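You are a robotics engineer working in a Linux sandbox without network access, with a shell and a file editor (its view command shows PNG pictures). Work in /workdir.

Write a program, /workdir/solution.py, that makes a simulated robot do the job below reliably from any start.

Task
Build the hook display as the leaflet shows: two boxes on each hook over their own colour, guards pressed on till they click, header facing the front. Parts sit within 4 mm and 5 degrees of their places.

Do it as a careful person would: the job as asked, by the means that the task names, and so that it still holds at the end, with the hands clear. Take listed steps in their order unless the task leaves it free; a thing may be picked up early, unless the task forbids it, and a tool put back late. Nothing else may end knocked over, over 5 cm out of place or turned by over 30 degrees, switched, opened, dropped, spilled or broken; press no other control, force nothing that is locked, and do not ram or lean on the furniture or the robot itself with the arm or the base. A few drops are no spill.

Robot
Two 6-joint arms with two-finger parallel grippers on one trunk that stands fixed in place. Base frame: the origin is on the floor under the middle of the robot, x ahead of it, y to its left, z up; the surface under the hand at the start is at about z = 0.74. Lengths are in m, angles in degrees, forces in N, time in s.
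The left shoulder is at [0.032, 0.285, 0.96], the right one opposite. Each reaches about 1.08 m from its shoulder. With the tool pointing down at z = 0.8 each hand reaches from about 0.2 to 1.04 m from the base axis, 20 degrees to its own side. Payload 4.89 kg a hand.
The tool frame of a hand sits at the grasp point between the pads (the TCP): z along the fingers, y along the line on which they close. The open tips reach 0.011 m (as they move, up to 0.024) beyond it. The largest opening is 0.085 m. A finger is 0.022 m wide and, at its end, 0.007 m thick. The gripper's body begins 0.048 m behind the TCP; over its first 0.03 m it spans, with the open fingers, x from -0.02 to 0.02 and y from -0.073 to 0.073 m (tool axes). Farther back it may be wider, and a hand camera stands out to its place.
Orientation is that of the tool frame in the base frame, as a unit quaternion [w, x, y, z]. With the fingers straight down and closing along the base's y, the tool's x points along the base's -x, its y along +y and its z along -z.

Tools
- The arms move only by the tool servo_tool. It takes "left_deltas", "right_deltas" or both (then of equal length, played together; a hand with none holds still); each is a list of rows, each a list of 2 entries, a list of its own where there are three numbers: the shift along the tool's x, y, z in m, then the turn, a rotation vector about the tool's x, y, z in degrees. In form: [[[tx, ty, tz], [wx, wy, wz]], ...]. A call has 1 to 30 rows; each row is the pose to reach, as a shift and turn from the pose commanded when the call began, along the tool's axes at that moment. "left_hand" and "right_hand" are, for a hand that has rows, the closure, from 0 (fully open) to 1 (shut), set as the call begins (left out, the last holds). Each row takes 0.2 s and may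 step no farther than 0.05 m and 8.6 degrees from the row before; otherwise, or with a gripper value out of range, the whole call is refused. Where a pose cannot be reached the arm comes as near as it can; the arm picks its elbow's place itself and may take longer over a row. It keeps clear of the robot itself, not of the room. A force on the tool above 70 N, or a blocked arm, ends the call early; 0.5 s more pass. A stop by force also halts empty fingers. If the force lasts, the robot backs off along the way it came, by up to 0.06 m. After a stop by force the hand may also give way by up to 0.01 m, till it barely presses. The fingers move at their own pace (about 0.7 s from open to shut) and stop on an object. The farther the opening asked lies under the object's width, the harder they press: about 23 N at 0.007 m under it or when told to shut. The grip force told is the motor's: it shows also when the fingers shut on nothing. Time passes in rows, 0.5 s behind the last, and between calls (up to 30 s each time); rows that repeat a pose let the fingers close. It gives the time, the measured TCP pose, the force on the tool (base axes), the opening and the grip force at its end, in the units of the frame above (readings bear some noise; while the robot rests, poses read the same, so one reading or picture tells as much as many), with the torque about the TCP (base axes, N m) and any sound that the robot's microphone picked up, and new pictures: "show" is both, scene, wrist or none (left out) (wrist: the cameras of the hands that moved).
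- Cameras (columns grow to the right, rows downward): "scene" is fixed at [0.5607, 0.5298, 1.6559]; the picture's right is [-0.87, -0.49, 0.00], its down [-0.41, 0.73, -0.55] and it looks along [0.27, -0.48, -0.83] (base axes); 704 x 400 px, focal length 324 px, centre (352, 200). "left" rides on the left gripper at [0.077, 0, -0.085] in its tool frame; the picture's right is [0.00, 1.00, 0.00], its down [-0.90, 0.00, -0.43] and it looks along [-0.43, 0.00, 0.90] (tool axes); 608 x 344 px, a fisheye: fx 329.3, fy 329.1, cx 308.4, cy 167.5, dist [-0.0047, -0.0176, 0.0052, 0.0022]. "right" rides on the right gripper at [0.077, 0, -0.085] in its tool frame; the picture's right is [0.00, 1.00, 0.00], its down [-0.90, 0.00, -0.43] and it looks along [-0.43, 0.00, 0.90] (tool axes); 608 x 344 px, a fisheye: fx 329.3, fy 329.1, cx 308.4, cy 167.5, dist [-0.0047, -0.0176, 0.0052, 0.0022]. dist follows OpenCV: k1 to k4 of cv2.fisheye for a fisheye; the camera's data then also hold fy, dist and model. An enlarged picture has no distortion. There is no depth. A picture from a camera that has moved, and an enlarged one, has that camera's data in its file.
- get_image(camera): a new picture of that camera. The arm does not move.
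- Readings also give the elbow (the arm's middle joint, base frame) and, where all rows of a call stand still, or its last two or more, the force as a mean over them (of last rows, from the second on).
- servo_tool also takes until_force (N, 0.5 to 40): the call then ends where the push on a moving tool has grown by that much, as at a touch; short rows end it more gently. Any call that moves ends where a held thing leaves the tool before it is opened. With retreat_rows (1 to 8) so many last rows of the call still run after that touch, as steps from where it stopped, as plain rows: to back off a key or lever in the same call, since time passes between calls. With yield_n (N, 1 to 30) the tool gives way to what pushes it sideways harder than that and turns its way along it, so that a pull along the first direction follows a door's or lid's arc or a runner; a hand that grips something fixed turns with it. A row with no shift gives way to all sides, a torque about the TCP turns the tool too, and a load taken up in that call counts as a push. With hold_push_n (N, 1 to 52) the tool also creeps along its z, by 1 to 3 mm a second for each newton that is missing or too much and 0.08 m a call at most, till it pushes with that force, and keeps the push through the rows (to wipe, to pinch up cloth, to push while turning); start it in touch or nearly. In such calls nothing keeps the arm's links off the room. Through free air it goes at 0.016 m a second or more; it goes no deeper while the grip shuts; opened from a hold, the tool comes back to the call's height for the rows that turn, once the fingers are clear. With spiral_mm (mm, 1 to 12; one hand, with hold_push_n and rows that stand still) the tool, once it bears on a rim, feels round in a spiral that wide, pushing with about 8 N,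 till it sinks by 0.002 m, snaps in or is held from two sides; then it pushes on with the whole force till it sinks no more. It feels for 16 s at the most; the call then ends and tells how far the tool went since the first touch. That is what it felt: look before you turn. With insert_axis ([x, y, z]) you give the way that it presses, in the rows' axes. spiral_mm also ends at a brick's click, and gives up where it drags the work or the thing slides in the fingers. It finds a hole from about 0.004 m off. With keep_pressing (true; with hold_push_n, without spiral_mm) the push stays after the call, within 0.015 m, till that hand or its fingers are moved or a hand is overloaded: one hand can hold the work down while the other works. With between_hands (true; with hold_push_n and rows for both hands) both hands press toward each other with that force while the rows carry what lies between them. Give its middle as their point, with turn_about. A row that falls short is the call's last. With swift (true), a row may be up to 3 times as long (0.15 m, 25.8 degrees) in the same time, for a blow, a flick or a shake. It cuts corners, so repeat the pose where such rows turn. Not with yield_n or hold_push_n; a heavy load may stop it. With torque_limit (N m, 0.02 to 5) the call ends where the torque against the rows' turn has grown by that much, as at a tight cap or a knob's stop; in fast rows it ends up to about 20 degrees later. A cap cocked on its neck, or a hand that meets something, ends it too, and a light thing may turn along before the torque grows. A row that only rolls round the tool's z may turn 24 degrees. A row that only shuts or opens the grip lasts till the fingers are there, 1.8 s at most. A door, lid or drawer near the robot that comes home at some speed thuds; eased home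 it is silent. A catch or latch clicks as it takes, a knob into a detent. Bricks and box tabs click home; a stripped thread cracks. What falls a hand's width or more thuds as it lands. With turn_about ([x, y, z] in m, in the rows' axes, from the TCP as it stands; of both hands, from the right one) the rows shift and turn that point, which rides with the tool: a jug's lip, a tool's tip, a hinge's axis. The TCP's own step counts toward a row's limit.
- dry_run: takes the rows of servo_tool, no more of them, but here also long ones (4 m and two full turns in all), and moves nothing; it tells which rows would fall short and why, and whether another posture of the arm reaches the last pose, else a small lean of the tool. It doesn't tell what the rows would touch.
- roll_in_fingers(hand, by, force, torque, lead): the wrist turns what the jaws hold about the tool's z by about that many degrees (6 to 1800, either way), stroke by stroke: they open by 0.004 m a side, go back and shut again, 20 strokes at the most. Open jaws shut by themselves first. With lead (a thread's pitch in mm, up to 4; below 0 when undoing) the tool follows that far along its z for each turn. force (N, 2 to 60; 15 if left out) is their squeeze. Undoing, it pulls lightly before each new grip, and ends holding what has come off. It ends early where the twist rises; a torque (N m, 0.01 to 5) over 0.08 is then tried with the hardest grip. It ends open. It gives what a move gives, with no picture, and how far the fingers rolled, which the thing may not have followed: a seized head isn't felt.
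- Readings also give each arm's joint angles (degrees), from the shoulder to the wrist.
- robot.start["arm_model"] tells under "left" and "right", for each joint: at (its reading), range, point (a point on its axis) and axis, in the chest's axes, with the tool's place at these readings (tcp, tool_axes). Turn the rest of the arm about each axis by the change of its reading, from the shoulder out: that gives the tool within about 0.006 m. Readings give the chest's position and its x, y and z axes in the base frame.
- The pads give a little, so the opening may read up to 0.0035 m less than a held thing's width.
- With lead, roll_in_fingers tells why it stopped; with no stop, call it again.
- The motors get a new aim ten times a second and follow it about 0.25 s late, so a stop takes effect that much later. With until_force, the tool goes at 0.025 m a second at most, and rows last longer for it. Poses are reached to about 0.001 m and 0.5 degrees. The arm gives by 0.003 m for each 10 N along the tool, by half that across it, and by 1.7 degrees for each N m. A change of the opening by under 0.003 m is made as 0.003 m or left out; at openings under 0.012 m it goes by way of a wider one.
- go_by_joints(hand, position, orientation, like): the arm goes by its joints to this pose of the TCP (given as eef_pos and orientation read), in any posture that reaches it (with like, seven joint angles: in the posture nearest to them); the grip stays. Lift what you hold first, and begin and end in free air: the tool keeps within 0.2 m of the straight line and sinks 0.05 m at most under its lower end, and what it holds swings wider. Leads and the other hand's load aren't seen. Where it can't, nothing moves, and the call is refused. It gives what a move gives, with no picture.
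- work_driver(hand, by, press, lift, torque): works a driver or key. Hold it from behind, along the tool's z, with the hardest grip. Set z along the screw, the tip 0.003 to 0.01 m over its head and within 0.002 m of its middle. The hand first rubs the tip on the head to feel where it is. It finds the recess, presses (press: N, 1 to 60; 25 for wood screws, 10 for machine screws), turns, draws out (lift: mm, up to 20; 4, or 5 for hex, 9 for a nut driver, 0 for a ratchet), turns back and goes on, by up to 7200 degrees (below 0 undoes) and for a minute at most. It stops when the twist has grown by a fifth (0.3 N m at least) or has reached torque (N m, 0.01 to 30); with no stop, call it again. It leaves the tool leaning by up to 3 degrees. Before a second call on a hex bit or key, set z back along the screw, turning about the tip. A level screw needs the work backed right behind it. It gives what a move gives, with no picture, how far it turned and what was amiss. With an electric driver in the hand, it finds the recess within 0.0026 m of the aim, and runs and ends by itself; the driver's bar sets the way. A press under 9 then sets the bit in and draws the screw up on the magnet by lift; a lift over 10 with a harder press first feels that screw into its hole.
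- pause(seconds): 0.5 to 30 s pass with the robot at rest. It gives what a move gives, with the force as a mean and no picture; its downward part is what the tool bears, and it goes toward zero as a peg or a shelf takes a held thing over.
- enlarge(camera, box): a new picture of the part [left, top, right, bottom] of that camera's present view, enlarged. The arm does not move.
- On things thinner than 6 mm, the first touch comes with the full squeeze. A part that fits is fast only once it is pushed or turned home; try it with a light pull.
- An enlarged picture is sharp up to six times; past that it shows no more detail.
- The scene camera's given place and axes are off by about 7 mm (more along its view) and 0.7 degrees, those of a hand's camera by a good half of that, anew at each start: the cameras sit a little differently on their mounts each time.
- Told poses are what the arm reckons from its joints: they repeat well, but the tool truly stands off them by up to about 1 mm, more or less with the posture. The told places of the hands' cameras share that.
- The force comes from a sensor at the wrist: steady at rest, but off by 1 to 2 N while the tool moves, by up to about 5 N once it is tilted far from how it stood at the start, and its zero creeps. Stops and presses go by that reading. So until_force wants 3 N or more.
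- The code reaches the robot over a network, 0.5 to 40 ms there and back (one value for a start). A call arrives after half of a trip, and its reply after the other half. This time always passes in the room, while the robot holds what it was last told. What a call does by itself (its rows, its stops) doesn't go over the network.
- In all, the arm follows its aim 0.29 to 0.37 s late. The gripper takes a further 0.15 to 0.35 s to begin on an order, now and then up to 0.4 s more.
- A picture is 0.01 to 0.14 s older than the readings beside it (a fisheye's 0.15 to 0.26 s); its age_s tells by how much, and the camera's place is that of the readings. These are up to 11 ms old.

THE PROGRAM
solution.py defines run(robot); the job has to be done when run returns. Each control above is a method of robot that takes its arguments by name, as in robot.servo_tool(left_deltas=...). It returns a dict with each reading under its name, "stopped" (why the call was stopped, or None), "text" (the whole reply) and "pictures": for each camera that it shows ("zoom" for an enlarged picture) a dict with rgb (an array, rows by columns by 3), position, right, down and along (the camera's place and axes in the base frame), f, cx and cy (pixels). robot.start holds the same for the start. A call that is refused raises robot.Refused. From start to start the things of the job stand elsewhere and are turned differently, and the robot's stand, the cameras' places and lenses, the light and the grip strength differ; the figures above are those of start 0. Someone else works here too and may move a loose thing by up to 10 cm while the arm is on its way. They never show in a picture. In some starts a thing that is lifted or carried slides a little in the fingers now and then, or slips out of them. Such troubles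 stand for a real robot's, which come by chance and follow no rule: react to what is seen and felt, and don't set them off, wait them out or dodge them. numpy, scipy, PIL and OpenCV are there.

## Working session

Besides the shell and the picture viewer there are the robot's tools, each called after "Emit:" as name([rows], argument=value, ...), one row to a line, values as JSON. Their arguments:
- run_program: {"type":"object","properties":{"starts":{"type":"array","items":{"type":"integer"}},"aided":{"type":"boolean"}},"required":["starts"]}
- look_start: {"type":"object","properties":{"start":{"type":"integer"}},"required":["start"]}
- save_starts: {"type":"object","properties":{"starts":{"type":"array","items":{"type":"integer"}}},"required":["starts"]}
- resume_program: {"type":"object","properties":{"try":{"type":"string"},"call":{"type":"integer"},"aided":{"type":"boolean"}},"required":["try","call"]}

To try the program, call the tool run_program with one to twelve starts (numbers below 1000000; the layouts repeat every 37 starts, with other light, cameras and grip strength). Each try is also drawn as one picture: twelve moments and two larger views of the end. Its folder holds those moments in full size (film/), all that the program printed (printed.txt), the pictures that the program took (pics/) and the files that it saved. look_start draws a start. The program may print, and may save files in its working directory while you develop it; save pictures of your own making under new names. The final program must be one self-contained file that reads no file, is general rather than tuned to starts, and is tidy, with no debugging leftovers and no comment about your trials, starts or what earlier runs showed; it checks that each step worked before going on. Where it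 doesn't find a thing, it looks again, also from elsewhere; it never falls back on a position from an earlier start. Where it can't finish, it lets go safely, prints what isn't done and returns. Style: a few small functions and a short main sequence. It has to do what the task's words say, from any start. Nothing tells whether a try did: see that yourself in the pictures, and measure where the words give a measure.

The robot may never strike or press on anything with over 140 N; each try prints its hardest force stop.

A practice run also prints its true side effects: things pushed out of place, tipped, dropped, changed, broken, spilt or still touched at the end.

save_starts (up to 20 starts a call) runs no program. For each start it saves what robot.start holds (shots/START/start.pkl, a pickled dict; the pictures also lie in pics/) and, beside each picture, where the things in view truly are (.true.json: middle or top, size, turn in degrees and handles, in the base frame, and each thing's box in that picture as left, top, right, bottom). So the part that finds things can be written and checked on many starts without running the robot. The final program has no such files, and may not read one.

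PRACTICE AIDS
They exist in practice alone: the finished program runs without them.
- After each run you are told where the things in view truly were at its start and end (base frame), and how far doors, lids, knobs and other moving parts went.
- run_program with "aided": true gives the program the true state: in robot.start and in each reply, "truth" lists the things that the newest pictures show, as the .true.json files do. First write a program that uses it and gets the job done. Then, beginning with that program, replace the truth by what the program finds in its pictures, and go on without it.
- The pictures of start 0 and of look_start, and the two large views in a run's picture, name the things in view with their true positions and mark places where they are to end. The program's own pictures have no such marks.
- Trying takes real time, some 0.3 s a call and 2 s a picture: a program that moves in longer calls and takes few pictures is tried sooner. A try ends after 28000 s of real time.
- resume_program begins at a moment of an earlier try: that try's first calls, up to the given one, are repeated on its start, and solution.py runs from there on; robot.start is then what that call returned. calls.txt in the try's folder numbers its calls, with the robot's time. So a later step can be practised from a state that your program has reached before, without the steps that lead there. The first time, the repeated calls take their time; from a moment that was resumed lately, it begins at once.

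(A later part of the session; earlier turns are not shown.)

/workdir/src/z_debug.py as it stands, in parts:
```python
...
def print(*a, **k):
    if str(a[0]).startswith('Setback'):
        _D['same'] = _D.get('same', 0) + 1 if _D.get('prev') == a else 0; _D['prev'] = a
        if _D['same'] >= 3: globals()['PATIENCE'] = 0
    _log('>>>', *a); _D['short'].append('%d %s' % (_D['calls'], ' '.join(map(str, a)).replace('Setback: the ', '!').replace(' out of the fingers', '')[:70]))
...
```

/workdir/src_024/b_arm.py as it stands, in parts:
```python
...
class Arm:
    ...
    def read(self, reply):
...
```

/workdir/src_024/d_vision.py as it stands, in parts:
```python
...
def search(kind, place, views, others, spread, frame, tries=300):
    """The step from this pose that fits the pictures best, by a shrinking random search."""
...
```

```bash
cd /workdir && cat src/g_task.py
```

```text
# ---------------------------------------------------------------- handling

IN_THE_FINGERS = freedom(4, 1, 4, 1.2, 5, 1.5)
LIFTS = {PANEL: 0.035, HOOK: 0.045}


def reach(arm, take, grip):
    """Feels forward from a hover to a grip's pose."""
    arm.grip = grip
    if abs(arm.gap - grip.opening) > 2 * MM:
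        arm.set_gap(grip.opening)
    arm.go([take @ shift(z=-45)])
    if arm.follow([take], step=0.005, until_force=9) and apart(arm.tool, take)[0] > 2.5 * MM:
        raise Trouble('the fingers met something on their way')
    arm.follow([take])


def close_on(arm, kind):
    """Shuts the fingers, gently on a carton, and checks that the part is between them."""
    width = arm.grip.width
    arm.set_gap(width - 4 * MM if kind in BOXES.values() else 0)
    if not width - 3.3 * MM < arm.gap < width + 2 * MM:
        raise Trouble(f'the fingers shut at {arm.gap / MM:.1f} mm instead of {width / MM:.0f} mm')


def open_fingers(arm, place=None):
    """Opens a little. With a place, the hand goes there meanwhile."""
    arm.held = None
    arm.servo([arm.aim if place is None else place], max(letting_go(arm.grip), arm.gap + 4 * MM))


def withdraw(arm):
    arm.grip = None
    arm.go([arm.aim @ RETREAT], step=0.012)


def let_go(arm):
    open_fingers(arm)
    withdraw(arm)


def take_hold(world, plan):
    """Takes a last look at a thing from above it and grips it. If the other hand holds it, that one then lets go."""
    arm, thing = plan.arm, plan.thing
    if arm.room(plan.take @ HOVER, arm.gap, world.obstacles()) < 5 * MM:
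        world.set_gap(arm, plan.grip.opening)
    world.move(arm, plan.take @ HOVER, [plan.take])
    world.set_gap(arm, max(plan.grip.opening, 0.06))
    view = world.picture(arm)
    if arm.other.held:
        see_in_hand(world, arm.other, [view, world.picture(arm.other)])
    elif not thing.on_display and len(visible_samples(thing.kind, thing.pose, view, world.solids(thing))) > 12:
        if not world.refit(thing, [view], freedom(2.5, 2.5, 0.4, 0.5, 0.5, 3)):
            raise Trouble(f'the {thing.kind.name} is not where it was')
    for gone in world.missing(view, thing):
        raise Trouble(f'a {gone.kind.name} is not where it was')
    reach(arm, thing.pose @ inv(plan.start) @ plan.take, plan.grip)
    close_on(arm, thing.kind)
    arm.held, arm.grasp, arm.held_gap, arm.taken_from = thing, plan.grasp, arm.gap, arm.tool @ plan.grasp
    if arm.other.held:
        let_go(arm.other)


def pick_up(world, plan, lift=None):
    take_hold(world, plan)
    plan.arm.go([pose(LIFTS.get(plan.thing.kind, 0.02) * Z if lift is None else lift) @ plan.arm.aim], step=0.012)


def hold_up(world, plan, place):
    """Picks a thing up and holds it at this pose."""
    pick_up(world, plan)
    world.move(plan.arm, place @ inv(plan.grasp))


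def carry(arm, places, **options):
    """Moves the held thing through these poses."""
    return arm.follow([place @ inv(arm.grasp) for place in places], **options)


def see_in_hand(world, arm, views):
    """Measures how the held thing sits in the fingers, and tells whether it could."""
    seen = any(world.refit(arm.held, views, scale * IN_THE_FINGERS, arm.tool @ shift(z=12), least)
               for scale, least in ((1, None), (2.5, None), (1, 0.3)))
    arm.grasp = inv(arm.tool) @ arm.held.pose
    return seen


def set_down(world, arm, place):
    """Lowers the held thing until it stands at this pose, and lets go."""
    if not arm.held.on_display:
        above = pose(LIFTS.get(arm.held.kind, 0.025) * Z) @ place
        world.move(arm, above @ inv(arm.grasp), [place @ inv(arm.grasp)])
        see_in_hand(world, arm, [world.picture(arm, arm.held.outline())])
        carry(arm, [above], step=0.01)
    carry(arm, [place], step=0.004, until_force=7)
    let_go(arm)


def drag(world, thing, arm, touch, pull):
    """Drags a thing over the table under the shut fingertips, and looks for it again."""
    above = shift(z=12) @ touch
    world.set_gap(arm, 0)
    world.move(arm, above @ RETREAT, [touch, pose(pull) @ touch])
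    arm.set_gap(0)
    arm.go([above], step=0.012)
    arm.follow([shift(z=-6) @ touch], step=0.002, until_force=6)
    arm.follow([pose(pull) @ arm.aim], step=0.005, until_force=16)
    arm.go([shift(z=25) @ arm.aim], step=0.012)
    world.forget(thing)
    search_table(world, overviews(world))


def back_up(world, arm, hook):
    """Puts the shut fingers just behind a hook, or else behind a tab near it, where they take the push on its rod."""
    options = [(grip.cost + cost + 80 * abs((inv(hook.pose) @ T)[1, 3]), T, grip)
               for thing in (hook, world.all(PANEL)[0]) for grip in BACKSTOPS[thing.kind]
               for cost, T, _ in takes(world, arm, thing, grip, np.concatenate([world.obstacles(thing), world.in_the_way(arm)]))]
    if not options:
        raise Trouble('the panel cannot be backed up')
    _, take, grip = min(options, key=lambda option: option[0])
    world.set_gap(arm, 0)
    world.move(arm, take @ RETREAT)
    reach(arm, take, grip)


def put_away(world, arm):
    """Sets the held thing down where it was taken, or else on a free spot; failing that, on whatever lies below it."""
    thing = arm.held
    grip = dataclasses.replace(arm.grip, held=inv(arm.grasp))
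    others = (place @ twin for place in resting_places(world, thing) if not thing.on_display
              for _, twin, _ in deliveries(arm, thing.kind, grip, lowering(place), world.obstacles(thing))[:1])
    supported = thing.on_display or apply(arm.taken_from, thing.kind.hull.points)[:, 2].min() < TABLE + 0.03
    for place in itertools.chain([arm.taken_from] * int(supported), itertools.islice(others, 5)):
        try:
            return set_down(world, arm, place)
        except Trouble as trouble:
            if not arm.held:
                raise
            print(f'Could not set the {thing.kind.name} down there: {trouble}.')
    arm.follow([shift(z=-300) @ arm.aim], step=0.005, until_force=7)
    thing.dropped = True
    let_go(arm)


def free_hands(world):
    """Draws empty hands back from what they were at, and puts a held thing away."""
    for arm in sorted(world.arms, key=lambda arm: arm.held is not None):
        if arm.held:
            put_away(world, arm)
        elif arm.grip:
            let_go(arm)


# ---------------------------------------------------------------- the leaflet

class Step:
    """One part's place on the display, and the way there as shifts from it: a hover, further stations and a last push.

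    From the last station on, the part stays on the display if it is let go. Boxes work their way forward on the rods
    with each later step, so they are hung a lead of some millimetres to the rear.
    """

    def __init__(self, name, kind, base, offset, stations, lead=0.0):
        self.name, self.kind, self.base, self.offset = name, kind, base, offset
        self.stations, self.lead = stations, lead
        self.thing, self.done, self.clicked = None, False, False

    def goal(self):
        return self.base.thing.pose @ self.offset

    def approach(self):
        """The shifts that are left to go through. A part that sits amiss only has to be lifted a little."""
        stations = self.stations
        if self.thing and self.kind is not GUARD:
            stations = [shift(z=max(0, self.error()[0][2])) @ stations[-2], *stations[-2:]]
        return shift(x=self.lead) @ np.array(stations)

    def outline(self, thing):
        """Points on a thing, on this place and, for a guard, on its hook."""
        things = [thing, Thing(self.kind, self.goal())] + [self.base.thing] * (self.kind is GUARD)
        return np.concatenate([thing.outline() for thing in things])

    def error(self):
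        """How far the part is from its place, in millimetres along the place's axes and in degrees."""
        off = inv(self.goal()) @ self.thing.pose
        tilt = np.degrees(np.arccos(np.clip(off[2, 2], -1, 1)))
        angle = tilt if self.kind is GUARD else np.degrees(norm(rotvec_of(off @ alternatives(self.kind)), axis=1).min())
        return (apply(off, self.kind.centre) - self.kind.centre) / MM, angle

    def fits(self):
        offset, angle = self.error()
        return self.clicked if self.kind is GUARD else norm(offset) < 3.4 and angle < 3.8


def leaflet_stages(foot, colours):
    """The leaflet's steps. Those within a stage may be done in any order.

    The panel leans forward against its stop, so what goes over its top is aimed a little to the rear, where it gives.
    """
    start = Step('foot', FOOT, None, None, [])
    start.thing, start.done = foot, True
    panel = Step('panel', PANEL, start, shift(40, 0, 16), [shift(z=z) for z in (40, 10, -1.5)])
    hooks = [Step(f'hook over {colour}', HOOK, panel, shift(0, y, 160), [shift(-22, 0, 32)] + [shift(1.3, 0, z) for z in (30, 9, -1.5)])
             for y, colour in zip(HOOK_PLACES, colours)]
    rear, front = ([Step(f'{name} {colour} box', BOXES[colour], hook, shift(x, 0, -115.3),
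                         [shift(-110 - x, 0, 4), shift(z=4), shift(z=1.5)], lead) for hook, colour in zip(hooks, colours)]
                   for name, x, lead in (('rear', -28, 2.1), ('front', -52.3, 1.8)))
    guards = [Step(f'guard over {colour}', GUARD, hook, shift(-73, 0, -31) @ turn(Y, -90), [shift(z=24), shift(z=-12)])
              for hook, colour in zip(hooks, colours)]
    header = Step('header', HEADER, panel, shift(z=165), [shift(0.7, 0, z) for z in (24, 7, -1)])
    return [[panel], hooks, rear, front, guards, [header]]


def open_steps(stages):
    """What is left to do in the first stage that is not finished."""
    return next(filter(None, ([step for step in stage if not step.done] for stage in stages)), [])


# ---------------------------------------------------------------- checking the display

NEAR_ITS_PLACE = freedom(3, 3, 3, 2, 2, 2)
ALONG_THE_ROD = freedom(7, 2, 2, 3, 3, 4)


def register(world, base, views):
    """Fits the foot or the panel to the pictures, and sets each picture right by it. A larger shift has to fit well."""
    spread = freedom(0.6, 0.6, about_y=0.4 * (base.kind is PANEL), about_z=0.25)
    if not any(world.refit(base, views, scale * spread, base.pose, least) for scale, least in ((1, 0.7), (3, 0.7), (8, 0.7), (1, 0.42))):
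        raise Trouble(f'the {base.kind.name} is not where it was')
    for view in views:
        seen = refine(base.kind, base.pose, [view], world.solids(base), freedom(1, 1, 1), np.eye(4))
        view.told = base.pose @ inv(seen) @ view.told


def both_views(world, step, thing):
    """A picture of a thing and its place from each hand."""
    views = [world.picture(arm, step.outline(thing)) for arm in world.arms]
    register(world, world.all(FOOT if step.kind is PANEL else PANEL)[0], views)
    return views


def check(world, step, views):
    """Looks at how a step's part sits. It is forgotten if it is not there, and counts as loose if it faces the back."""
    thing = step.thing
    seen = any(world.refit(thing, views, spread) for spread in (NEAR_ITS_PLACE, ALONG_THE_ROD))
    if seen and step.kind is HEADER:
        turn_print_forward(world, thing, views)
    step.done = step.clicked or seen and step.fits()
    if not step.done and not (seen and step.error()[1] < 30):
        step.thing, thing.on_display = None, False
        if not seen:
            world.forget(thing)


def find_on_the_way(world, step, views):
    """Looks whether a part that is lacking has come to rest in its place or on the last stretch to it."""
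    hover = step.stations[0]
    seeds = step.goal() @ between(np.eye(4), hover, np.linspace(0, 0.8, 2 + int(norm(hover[:3, 3]) / 0.015)))
    step.thing = world.find_near(step.kind, seeds, views, ALONG_THE_ROD, 0.1)
    if step.thing:
        step.thing.on_display = True
        check(world, step, views)


def inspect(world, stages):
    """Looks at the display from both sides, and checks every part on it that nothing has been built on."""
    steps = [step for stage in stages for step in stage]
    foot = world.all(FOOT)[0]
    views = world.look_round(apply(foot.pose, slab(-60, 50, -120, 120, 30, 230)), 0.34, ((70, 58), (20, 34)))
    bases = [step.base for step in steps if step.thing]
    register(world, steps[0].thing if steps[0] in bases else foot, views)
    for step in steps[::-1]:
        if step.thing and step not in bases:
            check(world, step, views)
    for step in open_steps(stages):
        if not step.thing and world.lacks(step.kind):
            find_on_the_way(world, step, views)
    for rear, front in zip(*stages[2:4]):
        boxes = sorted(filter(None, (rear.thing, front.thing)), key=lambda box: -box.pose[0, 3])
        for step, box in itertools.zip_longest((rear, front), boxes):
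            step.thing = box
            step.done = box is not None and step.fits()


def recover(world, stages):
    """Frees the hands and finds out how everything stands now."""
    free_hands(world)
    views = overviews(world)
    check_things(world, views)
    inspect(world, stages)
    search_table(world, views)


# ---------------------------------------------------------------- building

PATIENCE, ROUNDS = 16, 70


def lower_in(world, step, arm, way):
    """Takes the held part from the hover to its seat and opens the fingers, unless it is stopped early on."""
    if not carry(arm, way[:-1], step=0.005, settle=0, until_force=9) or apart(arm.held.pose, way[-2])[0] < 3 * MM:
        carry(arm, way[-1:], step=0.004, until_force=9)
        open_fingers(arm)


def press_home(world, step, arm, way):
    """Presses a guard on until it clicks, against the other hand, and then opens the fingers.

    It is done in one brisk stroke if possible, since the boxes creep along a rod while a held thing touches it.
    """
    hover = way[0]
    carry(arm, [hover])
    back_up(world, arm.other, step.base.thing)
    resting = arm.force
    for depth in (33, 36, 39, 42, 45):
        carry(arm, [hover @ shift(z=-depth)], step=0.007, settle=0)
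        step.clicked = 'snap' in arm.heard or 'click' in arm.heard
        on_the_rod = 24 * MM < apart(arm.held.pose, hover)[0] < 34 * MM
        if step.clicked or not on_the_rod or norm(arm.force - resting) > 48:
            break
    if step.clicked:
        open_fingers(arm, hover @ shift(z=-24) @ inv(arm.grasp))
    else:
        carry(arm, [hover], step=0.006)
        let_go(arm.other)


def insert(world, step, plan, stations):
    """Lines the held part up with its place, seen from both hands, and puts it in."""
    arm, seat = plan.arm, press_home if step.kind is GUARD else lower_in
    for miss in ((0, 0), (0, 0), (1, 1), (-1, -1), (1, -1), (-1, 1)):
        tools = step.goal() @ stations @ plan.twin @ inv(arm.grasp)
        busy = np.concatenate([T @ hand_cuboids(letting_go(plan.grip)) for T in (*tools, tools[-1] @ RETREAT)])
        direction = (25, 62) if step.kind is HEADER else (75, 50)
        if not world.aim_camera(arm.other, step.outline(arm.held), world.solids(arm.held), 0.3, *direction, keep_off=busy):
            raise Trouble(f'the {arm.other.name} camera cannot get to a place to look from')
        if not see_in_hand(world, arm, both_views(world, step, arm.held)):
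            raise Trouble(f'the {step.kind.name} does not show in the fingers')
        way = list(step.goal() @ shift(*miss) @ stations @ plan.twin)
        seat(world, step, arm, way)
        if not arm.held:
            return
        print(f'The {step.name} met resistance; lining it up again.')
        carry(arm, [T for T in way[-2::-1] if apart(T, way[0])[0] <= apart(arm.held.pose, way[0])[0]], step=0.008)
    raise Trouble(f'the {step.kind.name} does not go in')


def put_in_place(world, step, plan):
    """Takes a part to its place, puts it in and looks at how it sits."""
    arm, thing, stations = plan.arm, plan.thing, step.approach()
    if step.thing:
        pick_up(world, plan, step.goal()[:3, 2] * stations[-2, 2, 3])
    else:
        pick_up(world, plan)
        tools = step.goal() @ stations @ plan.twin @ inv(arm.grasp)
        world.move(arm, tools[0], tools[1:])
    insert(world, step, plan, stations)
    thing.on_display, step.thing = True, thing
    if step.clicked:
        thing.pose = step.goal() @ plan.twin
    withdraw(arm)
    free_hands(world)
    check(world, step, both_views(world, step, thing))
    if not step.thing:
        raise Trouble(f'the {step.kind.name} is not in its place')


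@contextlib.contextmanager
def trying(world, plan):
    """Counts it against a plan's grip if what is done with it fails."""
    world.failures[plan.arm, plan.grip] += 1
    yield
    world.failures[plan.arm, plan.grip] -= 1


def regrip(world, step, thing, way):
    """Passes on, sets down or drags out a part that no single grip takes to its place. Tells whether there was a way."""
    if thing.kind is HEADER and thing.pose[2, 2] < 0.5 and (passing := handover(world, thing, way)):
        first, place, second = passing
        with trying(world, first), trying(world, second):
            hold_up(world, first, place)
            put_in_place(world, step, second)
    elif staged := staging(world, thing, way):
        plan, place = staged
        with trying(world, plan):
            pick_up(world, plan)
            set_down(world, plan.arm, place @ plan.twin)
    elif stroke := dragging(world, thing):
        drag(world, thing, *stroke)
    else:
        return False
    return True


def work_with(world, steps, parts):
    """Does whichever of these steps is the easiest with these loose parts. Tells whether anything could be done."""
    options = []
    for step in steps:
        things = [step.thing] if step.thing else [thing for thing in parts if thing.kind is step.kind]
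        way = [*(step.goal() @ step.approach()[:-1]), step.goal() @ shift(x=step.lead)]
        if things:
            options.append((best_plan(world, things, way), step, things, way))
            if options[-1][0] and options[-1][0].cost < EASY:
                break
    for plan, step, things, way in sorted(options, key=lambda option: option[0].cost if option[0] else 100 + world.dice.random()):
        if not step.thing and not (plan and plan.cost < RISKY):
            if any(regrip(world, step, thing, way) for thing in world.dice.permutation(things)):
                return True
        if plan:
            with trying(world, plan):
                put_in_place(world, step, plan)
            return True
    return False


def work_on(world, steps):
    """Does one of these steps. Parts that have fallen by the foot go first, before they are hemmed in."""
    loose = [thing for thing in world.things if not thing.on_display]
    fallen = [thing for thing in loose if clearance(thing.cuboids(), world.all(FOOT)[0].cuboids()) < 0.012]
    if not work_with(world, steps, fallen) and not work_with(world, steps, loose):
        raise Trouble(f'no part for the {steps[0].name} has been found that can be gripped')


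def build(world, stages):
    """Works through the leaflet until an inspection finds every part in its place, looking again after each setback."""
    setbacks, unsure = 0, False
    for _ in range(ROUNDS):
        try:
            if unsure:
                recover(world, stages)
                unsure = False
            if steps := open_steps(stages):
                work_on(world, steps)
            else:
                inspect(world, stages)
                if not open_steps(stages):
                    return
        except (Trouble, world.robot.Refused) as trouble:
            print(f'Setback: {trouble}.')
            setbacks, unsure = setbacks + 1, True
            if setbacks > PATIENCE:
                return


def stand_clear(world):
    """Lets go of everything and takes both hands away."""
    for action in [free_hands] + [lambda world, arm=arm: world.park(arm) for arm in world.arms * 2]:
        try:
            action(world)
        except (Trouble, world.robot.Refused) as trouble:
            print(f'While standing clear: {trouble}.')


def run(robot):
    world = World(robot)
    try:
        stages = leaflet_stages(*survey(world))
        build(world, stages)
        undone = [step.name for stage in stages for step in stage if not step.done]
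    except (Trouble, robot.Refused) as trouble:
        undone = [f'the whole display, as {trouble}']
    stand_clear(world)
    print('Not done: ' + ', '.join(undone) if undone else 'The display is built.')
```

```bash
cd /workdir && cat src/z_debug.py; cat dA.py drop.py exp3.py restore.py off.py mk.sh lg.sh; ls runs
```

```text
# ================================================================ development overlay (not part of the final program)
import pickle, time as _time, traceback, builtins
np.set_printoptions(precision=1, suppress=True, linewidth=200)
_BS = sum(BACKSTOPS.values(), [])
_D = dict(calls=0, truth={}, shots=[], clock=0, t0=_time.time(), log=[], short=[])
_NAMES = {'teal box': 'lens wipes box', 'yellow box': 'shoe wipes box', 'red box': 'stain wipes box', 'panel': 'peg panel',
          'hook': 'display hook', 'guard': 'tip guard', 'header': 'header sign', 'foot': 'display foot'}
def _log(*a):
    _D['log'].append('%3d %3.0fs ' % (_D['calls'], _D['clock']) + ' '.join(map(str, a)))
    open('log.txt', 'a').write(_D['log'][-1] + '\n')
def print(*a, **k):
    if str(a[0]).startswith('Setback'):
        _D['same'] = _D.get('same', 0) + 1 if _D.get('prev') == a else 0; _D['prev'] = a
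        if _D['same'] >= 3: globals()['PATIENCE'] = 0
    _log('>>>', *a); _D['short'].append('%d %s' % (_D['calls'], ' '.join(map(str, a)).replace('Setback: the ', '!').replace(' out of the fingers', '')[:70]))
def _terr(thing):
    T = [t for t in _D.get('last') or [] if t['name'] == _NAMES.get(thing.kind.name, thing.kind.name)]
    if not T: return ''
    t = min(T, key=lambda t: norm(thing.centre() - t['centre']))
    return 'E %s tilt %s' % ((thing.centre() - t['centre']) * 1e3, t['tilt'])
class _Robot:
    def __init__(s, robot): s.r = robot; s.start = robot.start; s.Refused = robot.Refused
    def __getattr__(s, name):
        def call(**k):
            r = getattr(s.r, name)(**k); _D['calls'] += 1; _D['clock'] = r.get('clock', _D['clock'])
            if r.get('truth'): _D['last'] = r['truth']
            if name == 'enlarge': _D['pic'] = r['pictures']['zoom']
            if r.get('stopped'): _log('   stopped:', r['stopped'][11:95])
            if 'heard:' in r['text']: _log('   heard:', r['text'].partition('heard:')[2][:60].split('\n')[0])
            return r
        return call
def _state(s):
    i = lambda t: None if t is None or t not in s.things else s.things.index(t)
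    gi = lambda a: None if a.grip is None else [(k.name, n) for k, G in list(GRIPS.items()) + [(FOOT, _BS)] for n, g in enumerate(G) if g is a.grip][0]
    return dict(no=_D['calls'], errors={a.name: a.mount_error for a in s.arms}, tools={a.name: a.tool for a in s.arms}, gaps={a.name: a.gap for a in s.arms},
        furniture=s.furniture, table=s.table, things=[(t.kind.name, t.pose, t.on_display, t.dropped) for t in s.things],
        lost=[(t.kind.name, t.pose) for t in s.lost], truth=_D.get('last'), colours=_D.get('colours'),
        arms={a.name: dict(aim=a.aim, mount=a.mount, lens={k: x for k, x in a.lens.items() if k != 'rgb'}, white_balance=a.white_balance, grasp=a.grasp, held_gap=a.held_gap,
                           taken_from=a.taken_from, held=i(a.held), grip=gi(a)) for a in s.arms},
        steps=[(i(st.thing), st.done, st.clicked) for stage in _D.get('stages', []) for st in stage])
_picture = World.picture
def _p(s, arm, points=None):
    v = _picture(s, arm, points); v.no = _D['calls']
    _D['shots'].append(dict(_state(s), arm=arm.name, pic={k: x for k, x in _D['pic'].items() if k != 'rgb'}, body=v.robot_body, balance=arm.white_balance))
    return v
World.picture = _p
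_fit = fit
def fit(*a, **k):
    r = _fit(*a, **k); _D['q'] = r[1]; return r
_refit = World.refit
def _r(s, thing, views, spread, frame=None, least=None):
    before = thing.pose.copy(); c = thing.centre(); ok = _refit(s, thing, views, spread, frame, least)
    if len(views) < 6 or not ok:
        _log('   refit', thing.kind.name, [v.no for v in views], 'q %.2f' % _D['q'], 'ok' if ok else 'FAILED', (thing.centre() - c) * 1e3, np.degrees(rotvec_of(thing.pose @ inv(before))), _terr(thing))
    return ok
World.refit = _r
def _wrap(name, before=None, after=None):
    f = globals()[name]
    def g(*a, **k):
        if before: before(*a, **k)
        r = f(*a, **k)
        if after: after(r, *a, **k)
        return r
    globals()[name] = g
def _mark(w, tag): _D.setdefault('states', []).append(dict(_state(w), tag=tag))
def _checked(r, w, step, views):
    _log('CHECK', step.name, *((step.error()[0], '%.1f deg' % step.error()[1]) if step.thing else ['gone']), 'done' if step.done else 'NOT DONE')
    if not step.done: print('amiss', step.name, *((step.error()[0], '%.1f' % step.error()[1]) if step.thing else ['gone']))
_wrap('pick_up', lambda w, p, *a: _log('PICK', p.thing.kind.name, p.arm.name, 'grip', [g is p.grip for g in GRIPS[p.thing.kind]].index(True), 'cost %.1f' % p.cost, p.thing.centre() * 1e3),
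      lambda r, w, p, *a: _log('   gap %.1f' % (p.arm.gap * 1e3), 'force', p.arm.force))
_wrap('hold_up', lambda w, p, place: print('handover'))
_wrap('drag', lambda w, t, arm, T, pull: print('drag', t.kind.name, arm.name, (pull * 1e3).astype(int)))
_wrap('set_down', lambda w, arm, place: print('set down', arm.held.kind.name))
_wrap('open_fingers', lambda arm, *a: _log('   open', arm.name, arm.held and arm.held.pose[:3, 3] * 1e3, arm.force))
_wrap('back_up', None, lambda r, w, arm, hook: _log('   backstop', arm.name, [g is arm.grip for g in _BS].index(True), arm.force))
_wrap('check', None, _checked)
_wrap('turn_print_forward', None, lambda r, *a: _log('print evidence %.3f' % r))
_wrap('survey', None, lambda r, w: (_D.update(colours=r[1]), _log('SURVEY', r[1], [t.kind.name[:3] for t in w.things], [a.mount_error * [1e3, 1e3, 1e3, 57, 57, 57] for a in w.arms])))
_wrap('leaflet_stages', None, lambda r, *a: _D.update(stages=r))
_wrap('work_on', lambda w, steps: _mark(w, 'work'))
_wrap('inspect', lambda w, st: (_mark(w, 'inspect'), _log('INSPECT')))
_wrap('find', None, lambda r, kind, *a, **k: _log('   find', kind.name, [((t.centre() * 1e3).astype(int).tolist(), _terr(t), np.round(t.pose[2, :3], 1).tolist()) for t in r]))
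_find_near = World.find_near
def _fn(s, kind, *a, **k):
    t = _find_near(s, kind, *a, **k); _log('   near', kind.name, t and ((t.centre() * 1e3).astype(int).tolist(), _terr(t))); return t
World.find_near = _fn
_wrap('recover', lambda w, st: (_mark(w, 'recover'), _log('RECOVER')), lambda r, w, st: _log('   lacking', [k.name for k in STOCK if w.lacks(k)]))
_carry = carry
def carry(arm, places, **k):
    r = _carry(arm, places, **k)
    if arm.held and (arm.held.kind is GUARD or r): _log('     at', (arm.held.pose - places[-1])[:3, 3] * 1e3, arm.force, arm.held.pose[:3, 3] * 1e3)
    return r
def restore(robot, folder, no):
    """The world and the stages as they were at call `no` of an earlier try."""
    saved = pickle.load(open(f'/workdir/runs/{folder}/shots.pkl', 'rb'))
    s = [s for s in saved['states'] + saved['shots'] if s['no'] == no][0]
    robot.start = dict(robot.start, pictures={n: dict(right=X, down=Y, along=Z, position=X) for n in ('left', 'right')})
    w = World(robot); kinds = {k.name: k for k in list(STOCK) + [FOOT]}
    w.furniture, w.table = s['furniture'], s['table']
    for name, T, on, dropped in s['things']:
        w.things.append(Thing(kinds[name], T)); w.things[-1].on_display = on; w.things[-1].dropped = dropped and folder > '018'
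    w.lost = [Thing(kinds[name], T) for name, T in s['lost']]
    for a in w.arms:
        a.__dict__.update(s['arms'][a.name]); a.mount_error = s['errors'][a.name]
        a.held = None if a.held is None else w.things[a.held]
        a.grip = a.grip and (_BS if a.grip[0] == 'foot' else GRIPS[kinds[a.grip[0]]])[min(a.grip[1], len(GRIPS.get(kinds[a.grip[0]], _BS)) - 1)]
    stages = leaflet_stages(w.all(FOOT)[0], s['colours'])
    for st, (i, done, clicked) in zip([st for stage in stages for st in stage], s['steps']):
        st.thing, st.done, st.clicked = None if i is None else w.things[i], done, clicked
    _D.update(calls=no, colours=s['colours'])
    return w, stages
def _score(robot):
    """Worst true error of each kind of part against the foot, mm."""
    T = {(t['name'], tuple(t['centre'])): t for c in ('scene', 'left', 'right') for t in robot.get_image(camera=c).get('truth') or []}.values()
    foot = [t for t in T if t['name'] == 'display foot'] or [t for s in _D['shots'] for t in s['truth'] or [] if t['name'] == 'display foot'][-1:]
    if not foot: return ''
    if not any(t['name'] == 'header sign' for t in T): T = _D['last']
    F = inv(pose(foot[0]['centre']) @ turn(Z, foot[0]['yaw'] + 90)); out = []
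    for key, places in (('panel', [(40, 0, 82.5)]), ('hook', [(1, y, 133.5) for y in HOOK_PLACES]), ('box', [(x, y, 84) for x in (12.5, -12) for y in HOOK_PLACES]),
                        ('guard', [(-43, y, 122) for y in HOOK_PLACES]), ('header', [(40, 0, 186)])):
        P = [apply(F, np.array(t['centre'])) * 1e3 for t in T if t['name'].split()[-1] == key or t['name'].split()[0] == key == 'header']
        E = [min((p - q for p in P), key=norm) for q in places] if P else []
        out.append(key + ' ' + (' '.join('%.0f' % e[0] for e in E) + ' ' if key == 'box' else '') + '%.1f' % max(map(norm, E), default=-1))
    return 'TRUE ' + '; '.join(out)
_run = run
def run(robot):
    try: _run(_Robot(robot)); builtins.print(_score(robot))
    except Exception: builtins.print(traceback.format_exc()[-900:])
    builtins.print(' | '.join(_D['short'])[:400], '...', _D['short'][-1:] if len(' | '.join(_D['short'])) > 400 else '', '| real %.0f s' % (_time.time() - _D['t0']))
    pickle.dump(dict(shots=_D['shots'], states=_D.get('states', [])), open('shots.pkl', 'wb'))
_QUOTA = {'hook': 1, 'box': 1, 'guard': 1, 'header': 1, 'panel': 0}; _CHANCE = {'hook': 0.6, 'box': 0.35, 'guard': 0.6, 'header': 1, 'panel': 1}
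_ROWS = {'header': (1, 12), 'hook': (-3, 14)}

# forced drops, to practise the recovery: at a random row after the lift begins
PATIENCE = 30
_go = Arm.go
def _dropping(arm, waypoints, step=0.04):
    rng = _D.setdefault('rng', np.random.default_rng(int(abs(arm.tool[:3, 3].sum()) * 1e6)))
    key = arm.held and arm.held.kind.name.split()[-1]
    if arm.held and not arm.held.on_display and not arm.other.held:
        if _D.get('for') is not arm.taken_from:
            _D['for'] = arm.taken_from
            _D['row'] = int(rng.integers(*_ROWS.get(key, (0, 17)))) if _QUOTA[key] and rng.random() < _CHANCE[key] else None
            _D['lifting'] = True
        n = _D['row']
        if n is not None and (n <= 0 or not _D['lifting']):
            _QUOTA[key] -= 1; thing = arm.held; _D['row'] = None
            arm.follow(waypoints[:max(n, 1)], step, settle=0); print('DROP', key, (thing.centre() * 1e3).astype(int)); arm.held = None
            arm.servo([arm.aim], arm.gap + 0.014); thing.dropped = True
            raise Trouble(f'the {thing.kind.name} was dropped')
        _D['lifting'] = False
    _go(arm, waypoints, step)
Arm.go = _dropping

def _boxes(robot, tag, arms=()):
    T = {}
    for c in ('scene', 'right', 'left'):
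        for t in robot.get_image(camera=c).get('truth') or []: T[t['name'], tuple(t['centre'])] = t
        B = sorted([t for t in T.values() if t['name'].endswith('box')], key=lambda t: (-round(t['centre'][1] / 0.076 + 0.3), -t['centre'][0]))
        if len(B) == 6: break
    P = [(round(t['centre'][0] * 1e3), t['tilt']) for t in T.values() if t['name'] in ('peg panel', 'display hook')]
    builtins.print('%3.0f %-14s' % (_D['clock'], tag), [round(t['centre'][0] * 1e3) % 100 for t in B], ''.join(str(t['tilt']) for t in B), 'sum', sum(round(t['centre'][0] * 1e3) for t in B) % 100, ' '.join('%d/%d' % (p[0] % 100, p[1]) for p in P), *[a.force for a in arms])
def _run(robot):
    w, stages = restore(robot, '022_start45', 245)
    arm = w.arms[1]; step = stages[4][0]
    see_in_hand(w, arm, both_views(w, step, arm.held))
    twin = min(GUARD.twins, key=lambda t: apart(step.goal() @ t, arm.held.pose)[1])
    hover = step.goal() @ step.stations[0] @ twin
    def T(tag, wait=0):
        _boxes(robot, tag, w.arms)
        if wait:
            r = robot.pause(seconds=wait); [a.read(r) for a in w.arms]; _boxes(robot, '  waited', w.arms)
    carry(arm, [hover]); T('hover', 10)
    back_up(w, arm.other, step.base.thing); T('backstop', 10)
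    carry(arm, [hover @ shift(z=-18)], step=0.006, settle=0); T('18', 10)
    carry(arm, [hover @ shift(z=-24)], step=0.006, settle=0); T('24' + arm.heard[:8], 8)
    carry(arm, [hover @ shift(z=-29)], step=0.006, settle=0); T('29' + arm.heard[:8], 8)
    carry(arm, [hover @ shift(z=-33)], step=0.006, settle=0); T('33' + arm.heard[:8], 8)
    open_fingers(arm, hover @ shift(z=-24) @ inv(arm.grasp)); T('open', 10)
    withdraw(arm); T('withdrawn', 10)
    free_hands(w); T('free', 10)

def restore(robot, folder, no, start):
    """World as it was at picture `no` of an earlier try."""
    shot = [s for s in pickle.load(open(f'/workdir/runs/{folder}/shots.pkl', 'rb')) if s['no'] == no][0]
    now = robot.r.pause(seconds=0.5)
    first = pickle.load(open(f'/workdir/shots/{start}/start.pkl', 'rb'))
    robot.start = first
    w = World(robot)
    kinds = {k.name: k for k in list(STOCK) + [FOOT]}
    w.furniture, w.table = shot['furniture'], shot['table']
    shots = pickle.load(open(f'/workdir/runs/{folder}/shots.pkl', 'rb'))
    for a in w.arms:
        a.read(now); a.aim = a.tool; a.mount_error = shot['errors'][a.name]
        a.white_balance = [s for s in shots if s['arm'] == a.name][0]['balance']
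    for name, T, on, held in shot['things']:
        t = Thing(kinds[name], T); t.on_display = on; w.things.append(t)
        if held:
            a = min(w.arms, key=lambda a: norm(a.tool[:3, 3] - t.centre()))
            a.held, a.grasp, a.held_gap = t, inv(a.tool) @ T, a.gap
    _D['calls'] = no
    return w
def _boxes(tag):
    T = _D.get('last') or []
    _log(tag, ' '.join('%s%d' % (t['name'][:2], round(t['centre'][0] * 1e3)) for t in sorted(T, key=lambda t: (t['name'], t['centre'][0])) if 'box' in t['name']),
         [(t['name'][-5:], t['centre'], t['yaw'], t['tilt']) for t in T if t['name'] in ('peg panel', 'display foot')])
# offline access to saved states of a try
import pickle, glob, json, time, sys, os, builtins
os.chdir('/tmp')
for f in sorted(glob.glob('/workdir/src/[a-h]_*.py')) + ['/workdir/src/z_debug.py']: exec(compile(open(f).read(), f, 'exec'))
print = builtins.print
def _log(*a):
    if VERBOSE: print(*a)
VERBOSE = False
class Dummy:
    start = pickle.load(open('/workdir/shots/0/start.pkl', 'rb'))
@functools.cache
def saved(folder): return pickle.load(open(f'/workdir/runs/{folder}/shots.pkl', 'rb'))
def state(folder, no):
    w, stages = restore(Dummy(), folder, no); S = saved(folder); s = [s for s in S['states'] + S['shots'] if s['no'] == no][0]
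    for a in w.arms: a.tool, a.gap = s['tools'][a.name], s['gaps'][a.name]
    return w, stages
def view(w, folder, no):
    shots = saved(folder)['shots']; i = [s['no'] for s in shots].index(no); s = shots[i]
    files = sorted(glob.glob(f'/workdir/runs/{folder}/pics/*_zoom.png'), key=lambda f: int(f.split('/')[-1].split('_')[0]))
    rgb = cv2.imread(files[i - len(shots)])[..., ::-1]
    arm = w.arms[s['arm'] == 'right']; arm.white_balance = s['balance']
    v = View(dict(s['pic'], rgb=rgb, position=apply(s['tools'][s['arm']], CAMERA_PLACE)), arm, s['body']); v.rgb = np.ascontiguousarray(rgb); v.no = no; v.truth = s['truth']; return v
def draw(view, things, scale=1, crop=None):
    im = cv2.resize(view.rgb, None, fx=scale, fy=scale, interpolation=cv2.INTER_CUBIC)
    for t in things:
        s = visible_samples(t.kind, t.pose, view, np.concatenate([NOTHING] + [o.cuboids() for o in things if o is not t]))
        if not len(s): continue
        a, b = (view.project(apply(t.pose, t.kind.points[s] + d * t.kind.tangents[s]))[0] for d in (-0.0008, 0.0008))
        for p, q in zip(a, b): cv2.line(im, *(tuple((((e + .5) * scale - .5) * 16).astype(int).tolist()) for e in (p, q)), (255, 0, 255), 1, cv2.LINE_AA, 4)
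    if crop is not None:
        c = (view.project(np.array(crop[0])[None])[0][0] * scale).astype(int); h = crop[1]
        im = np.pad(im, ((2000, 2000), (2000, 2000), (0, 0)))[c[1] + 2000 - h:c[1] + 2000 + h, c[0] + 2000 - h:c[0] + 2000 + h]
    return im
def sheet(ims, cols, scale=1):
    ims = list(ims)
    while len(ims) % cols: ims.append(np.zeros_like(ims[0]))
    m = np.vstack([np.hstack(ims[i:i + cols]) for i in range(0, len(ims), cols)])
    cv2.imwrite('/workdir/v/m.png', cv2.resize(m, None, fx=scale, fy=scale, interpolation=cv2.INTER_AREA)[:, :, ::-1])
def blockers(w, arm, T, gap, *skip):
    q = arm.joints(T)
    if q is None: return 'unreachable'
    H = np.concatenate([T @ hand_cuboids(round(gap, 3)), arm.links(q)]); out = []
    for t in [t for t in w.things if t not in skip] + [None]:
        C = w.furniture if t is None else t.cuboids()
        c = [(clearance(H[i:i + 1], C), i) for i in range(len(H))]
        if min(c)[0] < 0.002: out.append((t.kind.name if t else 'furniture', round(min(c)[0] * 1e3, 1), min(c)[1]))
    return out
def grid(ims, cols, width=520):
    ims = [cv2.resize(im, (width, int(width * im.shape[0] / im.shape[1])), interpolation=cv2.INTER_AREA) for im in ims]
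    h = max(i.shape[0] for i in ims); sheet([np.pad(i, ((0, h - i.shape[0]), (0, 0), (0, 0))) for i in ims], cols)
#!/bin/bash
# mk.sh [final] : builds solution.py from src/
cd /workdir; if [ "$1" = final ]; then cat src/[a-h]_*.py > solution.py; else cat src/[a-h]_*.py src/z_debug.py $1 > solution.py; fi; python3 -m py_compile solution.py && wc -l solution.py
#!/bin/bash
# lg.sh folder : the printed lines, compact
grep '>>>' runs/$1/log.txt | grep -v "was dropped" | awk -v a=${2:-0} -v b=${3:-99999} '$1>=a && $1<=b' | sed -E 's/^ *([0-9]+) +[0-9]+s >>> /\1 /; s/Setback: (the )?/!/; s/ +/ /g; s/ instead of / not /; s/has been found that can be gripped/-/; s/; lining it up again//' | cut -c1-75 | tr '\n' '|' | cut -c1-${4:-2500}; echo
002_start0
003_start7
004_start5
005_start5
006_start5
007_start5
008_start10
008_start12
008_start18
009_start0
009_start1
009_start10
009_start12
009_start18
009_start2
009_start3
009_start5
010_start5
011_start5
012_start5
013_start1
013_start11
013_start14
013_start15
013_start16
013_start17
013_start19
013_start4
013_start8
013_start9
014_start16
015_start1
016_start1
017_start10
017_start2
017_start38
017_start40
018_start40
019_start10
019_start38
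019_start40
019_start41
019_start42
019_start43
019_start44
019_start45
020_start0
021_start38
022_start10
022_start38
022_start44
022_start45
022_start46
022_start47
022_start48
022_start49
022_start50
022_start51
023_start45
024_start49
024_start50
024_start51
024_start52
024_start53
024_start54
024_start55
025_start74
025_start75
025_start76
025_start77
025_start78
025_start79
025_start80
```

```bash
cd /workdir && grep -h "slipped" runs/0{13,17,19,22,24,25}*/log.txt 2>/dev/null | head -0; for d in runs/0{09,13,17,19,22,24,25}*; do f=$d/log.txt; [ -f $f ] || f=$d/printed.txt; s=$(grep -i "slipped" $f | sed -E 's/^ *([0-9]+) +([0-9]+s).*the (.*) slipped.*/\1:\3/' | tr '\n' ' '); [ -n "$s" ] && echo "$d $s"; done; cat lying.py | head -50; python3 - <<'E'
import glob,re,collections,numpy as np
Q=collections.defaultdict(list)
for f in glob.glob('/workdir/runs/02[245]*/log.txt'):
    L=open(f).read().split('\n'); held=None
    for l in L:
        if 'PICK' in l: held=l.split('PICK ')[1].split(' left')[0].split(' right')[0]; n=0
        if '   open' in l or 'RECOVER' in l: held=None
        m=re.search(r'refit (.*) \[(\d+), (\d+)\] q ([\d.]+) (ok|FAILED)',l)
        if m and held and m[1]==held and held!='panel': Q[held.split()[-1]].append(float(m[4]))
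for k,v in Q.items(): print(k,len(v),np.round(np.sort(v)[:12],2),np.percentile(v,[25,50]))
E
```

```text
runs/017_start38 44:panel 
runs/019_start10 119:hook 
runs/019_start44 44:panel 
runs/022_start10 141:yellow box 232:red box 436:header 
runs/024_start53 44:panel 
runs/025_start80 259:red box 
exec(open('/workdir/off.py').read())
rng = np.random.default_rng(int(sys.argv[3]) if len(sys.argv) > 3 else 0)
name = sys.argv[1]; N = int(sys.argv[2]); out = collections.Counter()
folders = ['022_start%d' % k for k in (38, 44, 45, 46, 47, 48)]
for n in range(N):
    F = folders[n % 6]; S = [s for s in saved(F)['states'] if s['tag'] == 'work']
    cands = []
    for s in S:
        w, stages = state(F, s['no']); st = open_steps(stages)
        if st and st[0].kind.name.endswith(name) and not st[0].thing: cands.append(s['no'])
    w, stages = state(F, cands[rng.integers(len(cands))]); step = open_steps(stages)[0]; kind = step.kind
    thing = [t for t in w.all(kind) if not t.on_display][0]
    for _ in range(500):
        share = rng.uniform(0, 1); p = share * thing.centre() + (1 - share) * (step.goal() @ step.stations[0])[:3, 3] + rng.normal(0, 0.04, 3); p[2] = w.ground(p[None])[0]
        pi = rng.integers(len(kind.postures)) if kind is not HEADER else 1
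        if kind is HOOK: pi = rng.choice([0, 0, 1, 1, 2, 2, 3, 5])
        T = pose(p) @ turn(Z, rng.uniform(0, 360) if kind is not HEADER else rng.normal(0, 20) + 180 * rng.integers(2)) @ kind.postures[pi] @ kind.twins[rng.integers(len(kind.twins))]
        if clearance(shift(z=2.5) @ T @ kind.cuboids, w.obstacles(thing)) > 0.0005 and p[0] > w.table[0, 3] - 0.19: break
    else: continue
    if os.environ.get('ONLY') and pi != int(os.environ['ONLY']): continue
    thing.pose = T; way = [*(step.goal() @ step.approach()[:-1]), step.goal()]; t0 = time.time(); hist = []
    for k in range(5):
        plan = best_plan(w, [thing], way)
        if plan and plan.cost < RISKY: hist.append('direct %.0f' % plan.cost); break
        if kind is HEADER and thing.pose[2, 2] < 0.5 and (h := handover(w, thing, way)): hist.append('handover %.0f %.0f' % (h[0].cost, h[2].cost)); break
        if r := staging(w, thing, way):
            p2, place = r
            hist.append('stage %.0f to %d' % (p2.cost, np.argmin([abs(P[2, :3] - place[2, :3]).sum() for P in kind.postures]))); thing.pose = place
        elif r := dragging(w, thing):
            hist.append('drag %s %s lean %.0f' % (r[0].name, (r[2] * 1e3).astype(int)[:2], np.degrees(np.arccos(-r[1][2, 2])))); thing.pose = pose(r[2]) @ thing.pose
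            thing.pose[2, 3] += w.ground(thing.centre()[None])[0] - apply(thing.pose, kind.hull.points)[:, 2].min()
        else: hist.append('NONE'); break
    else: hist.append('LOOP')
    out[' '.join(h.split()[0] for h in hist)] += 1
    if hist[-1][0] in 'NL' or len(sys.argv) > 4: print(F[9:], step.name, 'posture', pi, 'at', ((inv(w.table) @ pose(p))[:3, 3] * 1e3).astype(int), 'yaw %.0f' % np.degrees(np.arctan2(T[1, 1], T[0, 1])), hist, '%.0f s' % (time.time() - t0), flush=True)
print(name, dict(out))
hook 56 [0.81 0.82 0.83 0.83 0.84 0.84 0.84 0.84 0.85 0.85 0.85 0.85] [0.86 0.89]
box 208 [0.15 0.15 0.25 0.34 0.34 0.42 0.44 0.44 0.49 0.5  0.51 0.52] [0.6675 0.745 ]
guard 51 [0.35 0.35 0.35 0.41 0.41 0.44 0.46 0.46 0.47 0.48 0.5  0.5 ] [0.515 0.58 ]
header 16 [0.41 0.51 0.59 0.59 0.61 0.63 0.74 0.82 0.84 0.84 0.87 0.87] [0.605 0.83 ]
```

```bash
cd /workdir && grep -n "PICK teal\|gap \|refit teal\|>>>" runs/025_start80/log.txt | awk -F: '$1>150' | sed -n 1,60p | cut -c1-170 | head -70; ls runs/025_start80; head -5 runs/025_start80/calls.txt | cut -c1-200
```

```text
154:338 753s PICK teal box left grip 32 cost 4.8 [953.5 230.3 751. ]
155:342 763s    refit teal box [342] q 0.49 ok [-0.6  1.5  0.1] [-0.1 -0.1 -1. ] E [-2.1 25.8 -3.9] tilt 84
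156:347 772s >>> Setback: the fingers shut at 39.5 mm instead of 44 mm.
169:374 837s    refit teal box [367, 369, 372, 374] q 0.84 ok [ 0.  -0.  -0.1] [-0.1 -0.1 -0.1] E [-0.1  0.4  0.9] tilt 2
172:374 837s PICK teal box left grip 32 cost 4.9 [953.5 230.4 751.1]
173:378 849s    refit teal box [378] q 0.49 ok [-0.8  0.9  0.1] [-0.2 -0.1 -1.2] E [-2.4 25.3 -3.8] tilt 84
174:383 857s >>> Setback: the fingers shut at 40.3 mm instead of 44 mm.
187:412 920s    refit teal box [405, 407, 410, 412] q 0.84 ok [ 0. -0.  0.] [ 0.   0.  -0.1] E [0.1 0.4 1. ] tilt 2
190:412 920s PICK teal box left grip 36 cost 5.1 [953.3 229.6 751.2]
191:416 933s    refit teal box [416] q 0.49 ok [-0.9  0.5  0.1] [-0.3 -0.1 -1.1] E [-2.7 24.  -3.7] tilt 84
192:422 942s    gap 40.3 force [-2.1  1.1  4.3]
194:427 954s    refit teal box [426, 427] q 0.15 FAILED [0. 0. 0.] [0. 0. 0.] E [-79.4  -1.2   0.9] tilt 2
195:427 954s    refit teal box [426, 427] q 0.25 FAILED [0. 0. 0.] [0. 0. 0.] E [-79.4  -1.2   0.9] tilt 2
196:427 954s    refit teal box [426, 427] q 0.15 FAILED [0. 0. 0.] [0. 0. 0.] E [-79.4  -1.2   0.9] tilt 2
197:427 954s >>> Setback: the teal box does not show in the fingers.
199:427 954s >>> set down teal box
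200:430 963s    refit teal box [430] q 0.31 FAILED [0. 0. 0.] [ 0.  0. -0.] E [-2.3 23.8 21.3] tilt 84
201:430 963s    refit teal box [430] q 0.37 FAILED [0. 0. 0.] [ 0.  0. -0.] E [-2.3 23.8 21.3] tilt 84
202:430 963s    refit teal box [430] q 0.31 ok [  0.4   1.9 -13.1] [14.  2. -0.] E [-1.9 25.7  8.2] tilt 84
214:459 1033s    refit teal box [452, 454, 457, 459] q 0.83 ok [-0.   0.   0.1] [ 0. -0.  0.] E [-0.1  0.3  1. ] tilt 2
217:459 1033s PICK teal box left grip 36 cost 5.1 [953.1 230.6 751.5]
218:463 1046s    refit teal box [463] q 0.49 ok [-0.4 -0.3  0.1] [-0.3 -0.1 -1.1] E [-2.3 24.4 -3.3] tilt 84
219:468 1054s >>> Setback: the fingers shut at 40.0 mm instead of 44 mm.
232:497 1117s    refit teal box [490, 492, 495, 497] q 0.84 ok [-0.1 -0.  -0. ] [0.  0.2 0. ] E [-0.   0.4  0.9] tilt 2
235:497 1117s PICK teal box left grip 37 cost 5.7 [953.  229.3 751.7]
236:500 1128s    refit teal box [500] q 0.48 ok [-1.2  2.9 -0.1] [-0.2 -0.1 -2.2] E [-3.3 26.2 -3.4] tilt 84
237:505 1135s >>> Setback: the fingers shut at 40.3 mm instead of 44 mm.
250:532 1196s    refit teal box [525, 527, 530, 532] q 0.84 ok [-0.  -0.  -0.1] [-0.1 -0.1  0. ] E [0.  0.5 0.9] tilt 2
253:532 1196s PICK teal box left grip 37 cost 5.7 [953.1 230.5 751.6]
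254:535 1206s    refit teal box [535] q 0.54 ok [ 0.2  1.  -0. ] [-0.  -0.1  0.6] E [-1.7 25.5 -3.5] tilt 84
255:541 1216s    gap 40.9 force [-2.5  1.1  4.3]
258:546 1228s    refit teal box [545, 546] q 0.34 FAILED [0. 0. 0.] [0. 0. 0.] E [-79.1  -0.1   1.1] tilt 2
259:546 1228s    refit teal box [545, 546] q 0.42 FAILED [0. 0. 0.] [0. 0. 0.] E [-79.1  -0.1   1.1] tilt 2
260:546 1228s    refit teal box [545, 546] q 0.34 ok [-2.8 -0.9  3.2] [-0.  -5.3 -0.9] E [-81.9  -1.    4.3] tilt 2
263:552 1236s    refit teal box [551, 552] q 0.07 FAILED [0. 0. 0.] [ 0. -0.  0.] E [-22.6   0.5   1.4] tilt 2
264:552 1236s    refit teal box [551, 552] q 0.75 FAILED [0. 0. 0.] [ 0. -0.  0.] E [-22.6   0.5   1.4] tilt 2
266:552 1236s >>> amiss front teal box gone
267:552 1236s >>> Setback: the teal box is not in its place.
279:580 1305s    refit teal box [573, 575, 578, 580] q 0.85 ok [0.2 0.1 0.1] [ 0.  -0.3  0. ] E [-0.2  0.4  1.1] tilt 2
284:580 1305s >>> drag teal box left [-128   59    0]
287:600 1360s >>> drag teal box left [-125   60    0]
290:622 1422s PICK teal box left grip 110 cost 6.2 [929.9 218.1 751. ]
291:625 1433s    refit teal box [625] q 0.85 ok [-0.1 -0.6 -0.1] [ 0. -0. -0.] E [-0.1 -0.5 -0.1] tilt 90
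292:630 1441s    gap 49.6 force [-0.8  0.  -0.4]
293:630 1441s >>> set down teal box
294:632 1445s    refit teal box [632] q 0.91 ok [ 1.9 -0.3 -1.8] [-0.1  1.4 -0.4] E [ 1.7 -0.7 -0.8] tilt 91
296:636 1452s PICK teal box left grip 76 cost 7.1 [828.7 266.6 751.2]
297:638 1454s    refit teal box [638] q 0.76 ok [-1.4  0.  -0.1] [ 0.  -0.3  0. ] E [ 0.3 -0.3  0.1] tilt 90
298:643 1462s    gap 49.3 force [-0.8  1.6 -1.2]
300:647 1470s    refit teal box [646, 647] q 0.76 ok [ 1.9 -0.1 -0.2] [-0.1  0.4 -0. ] E [ 1.4 -0.5  0.3] tilt 2
303:653 1478s    refit teal box [652, 653] q 0.70 ok [-1.2  0.4 -0.3] [ 0.2  0.1 -0.2] E [ 0.7 -1.5 -0. ] tilt 2
307:662 1501s    gap 16.8 force [-0.5 -0.2  0.3]
321:689 1556s    gap 17.6 force [-0.5  0.1  0.3]
322:690 1559s >>> DROP guard [768 -24 864]
323:691 1560s >>> Setback: the guard was dropped.
334:719 1622s    refit teal box [712, 714, 717, 719] q 0.82 ok [-2.   0.   0.4] [-0.   0.5 -0.1] E [ 0.  -0.5  0.2] tilt 2
340:719 1622s >>> amiss rear yellow box [-3.6  0.3  0.2] 2.9
341:719 1622s    refit teal box [712, 714, 717, 719] q 0.86 ok [-2.1  0.2  0.2] [0.1 0.3 0.1] E [-0.2 -0.4  1.2] tilt 2
346:729 1647s    gap 43.1 force [-0.2  2.   0.9]
356:738 1658s >>> drag guard left [  2 159   0]
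calls.txt
film
film.png
log.txt
pics
printed.txt
shots.pkl
solution.py
1 2.7 s servo_tool
2 4.5 s servo_tool
3 7.5 s servo_tool
4 7.5 s enlarge
5 11.9 s servo_tool
```

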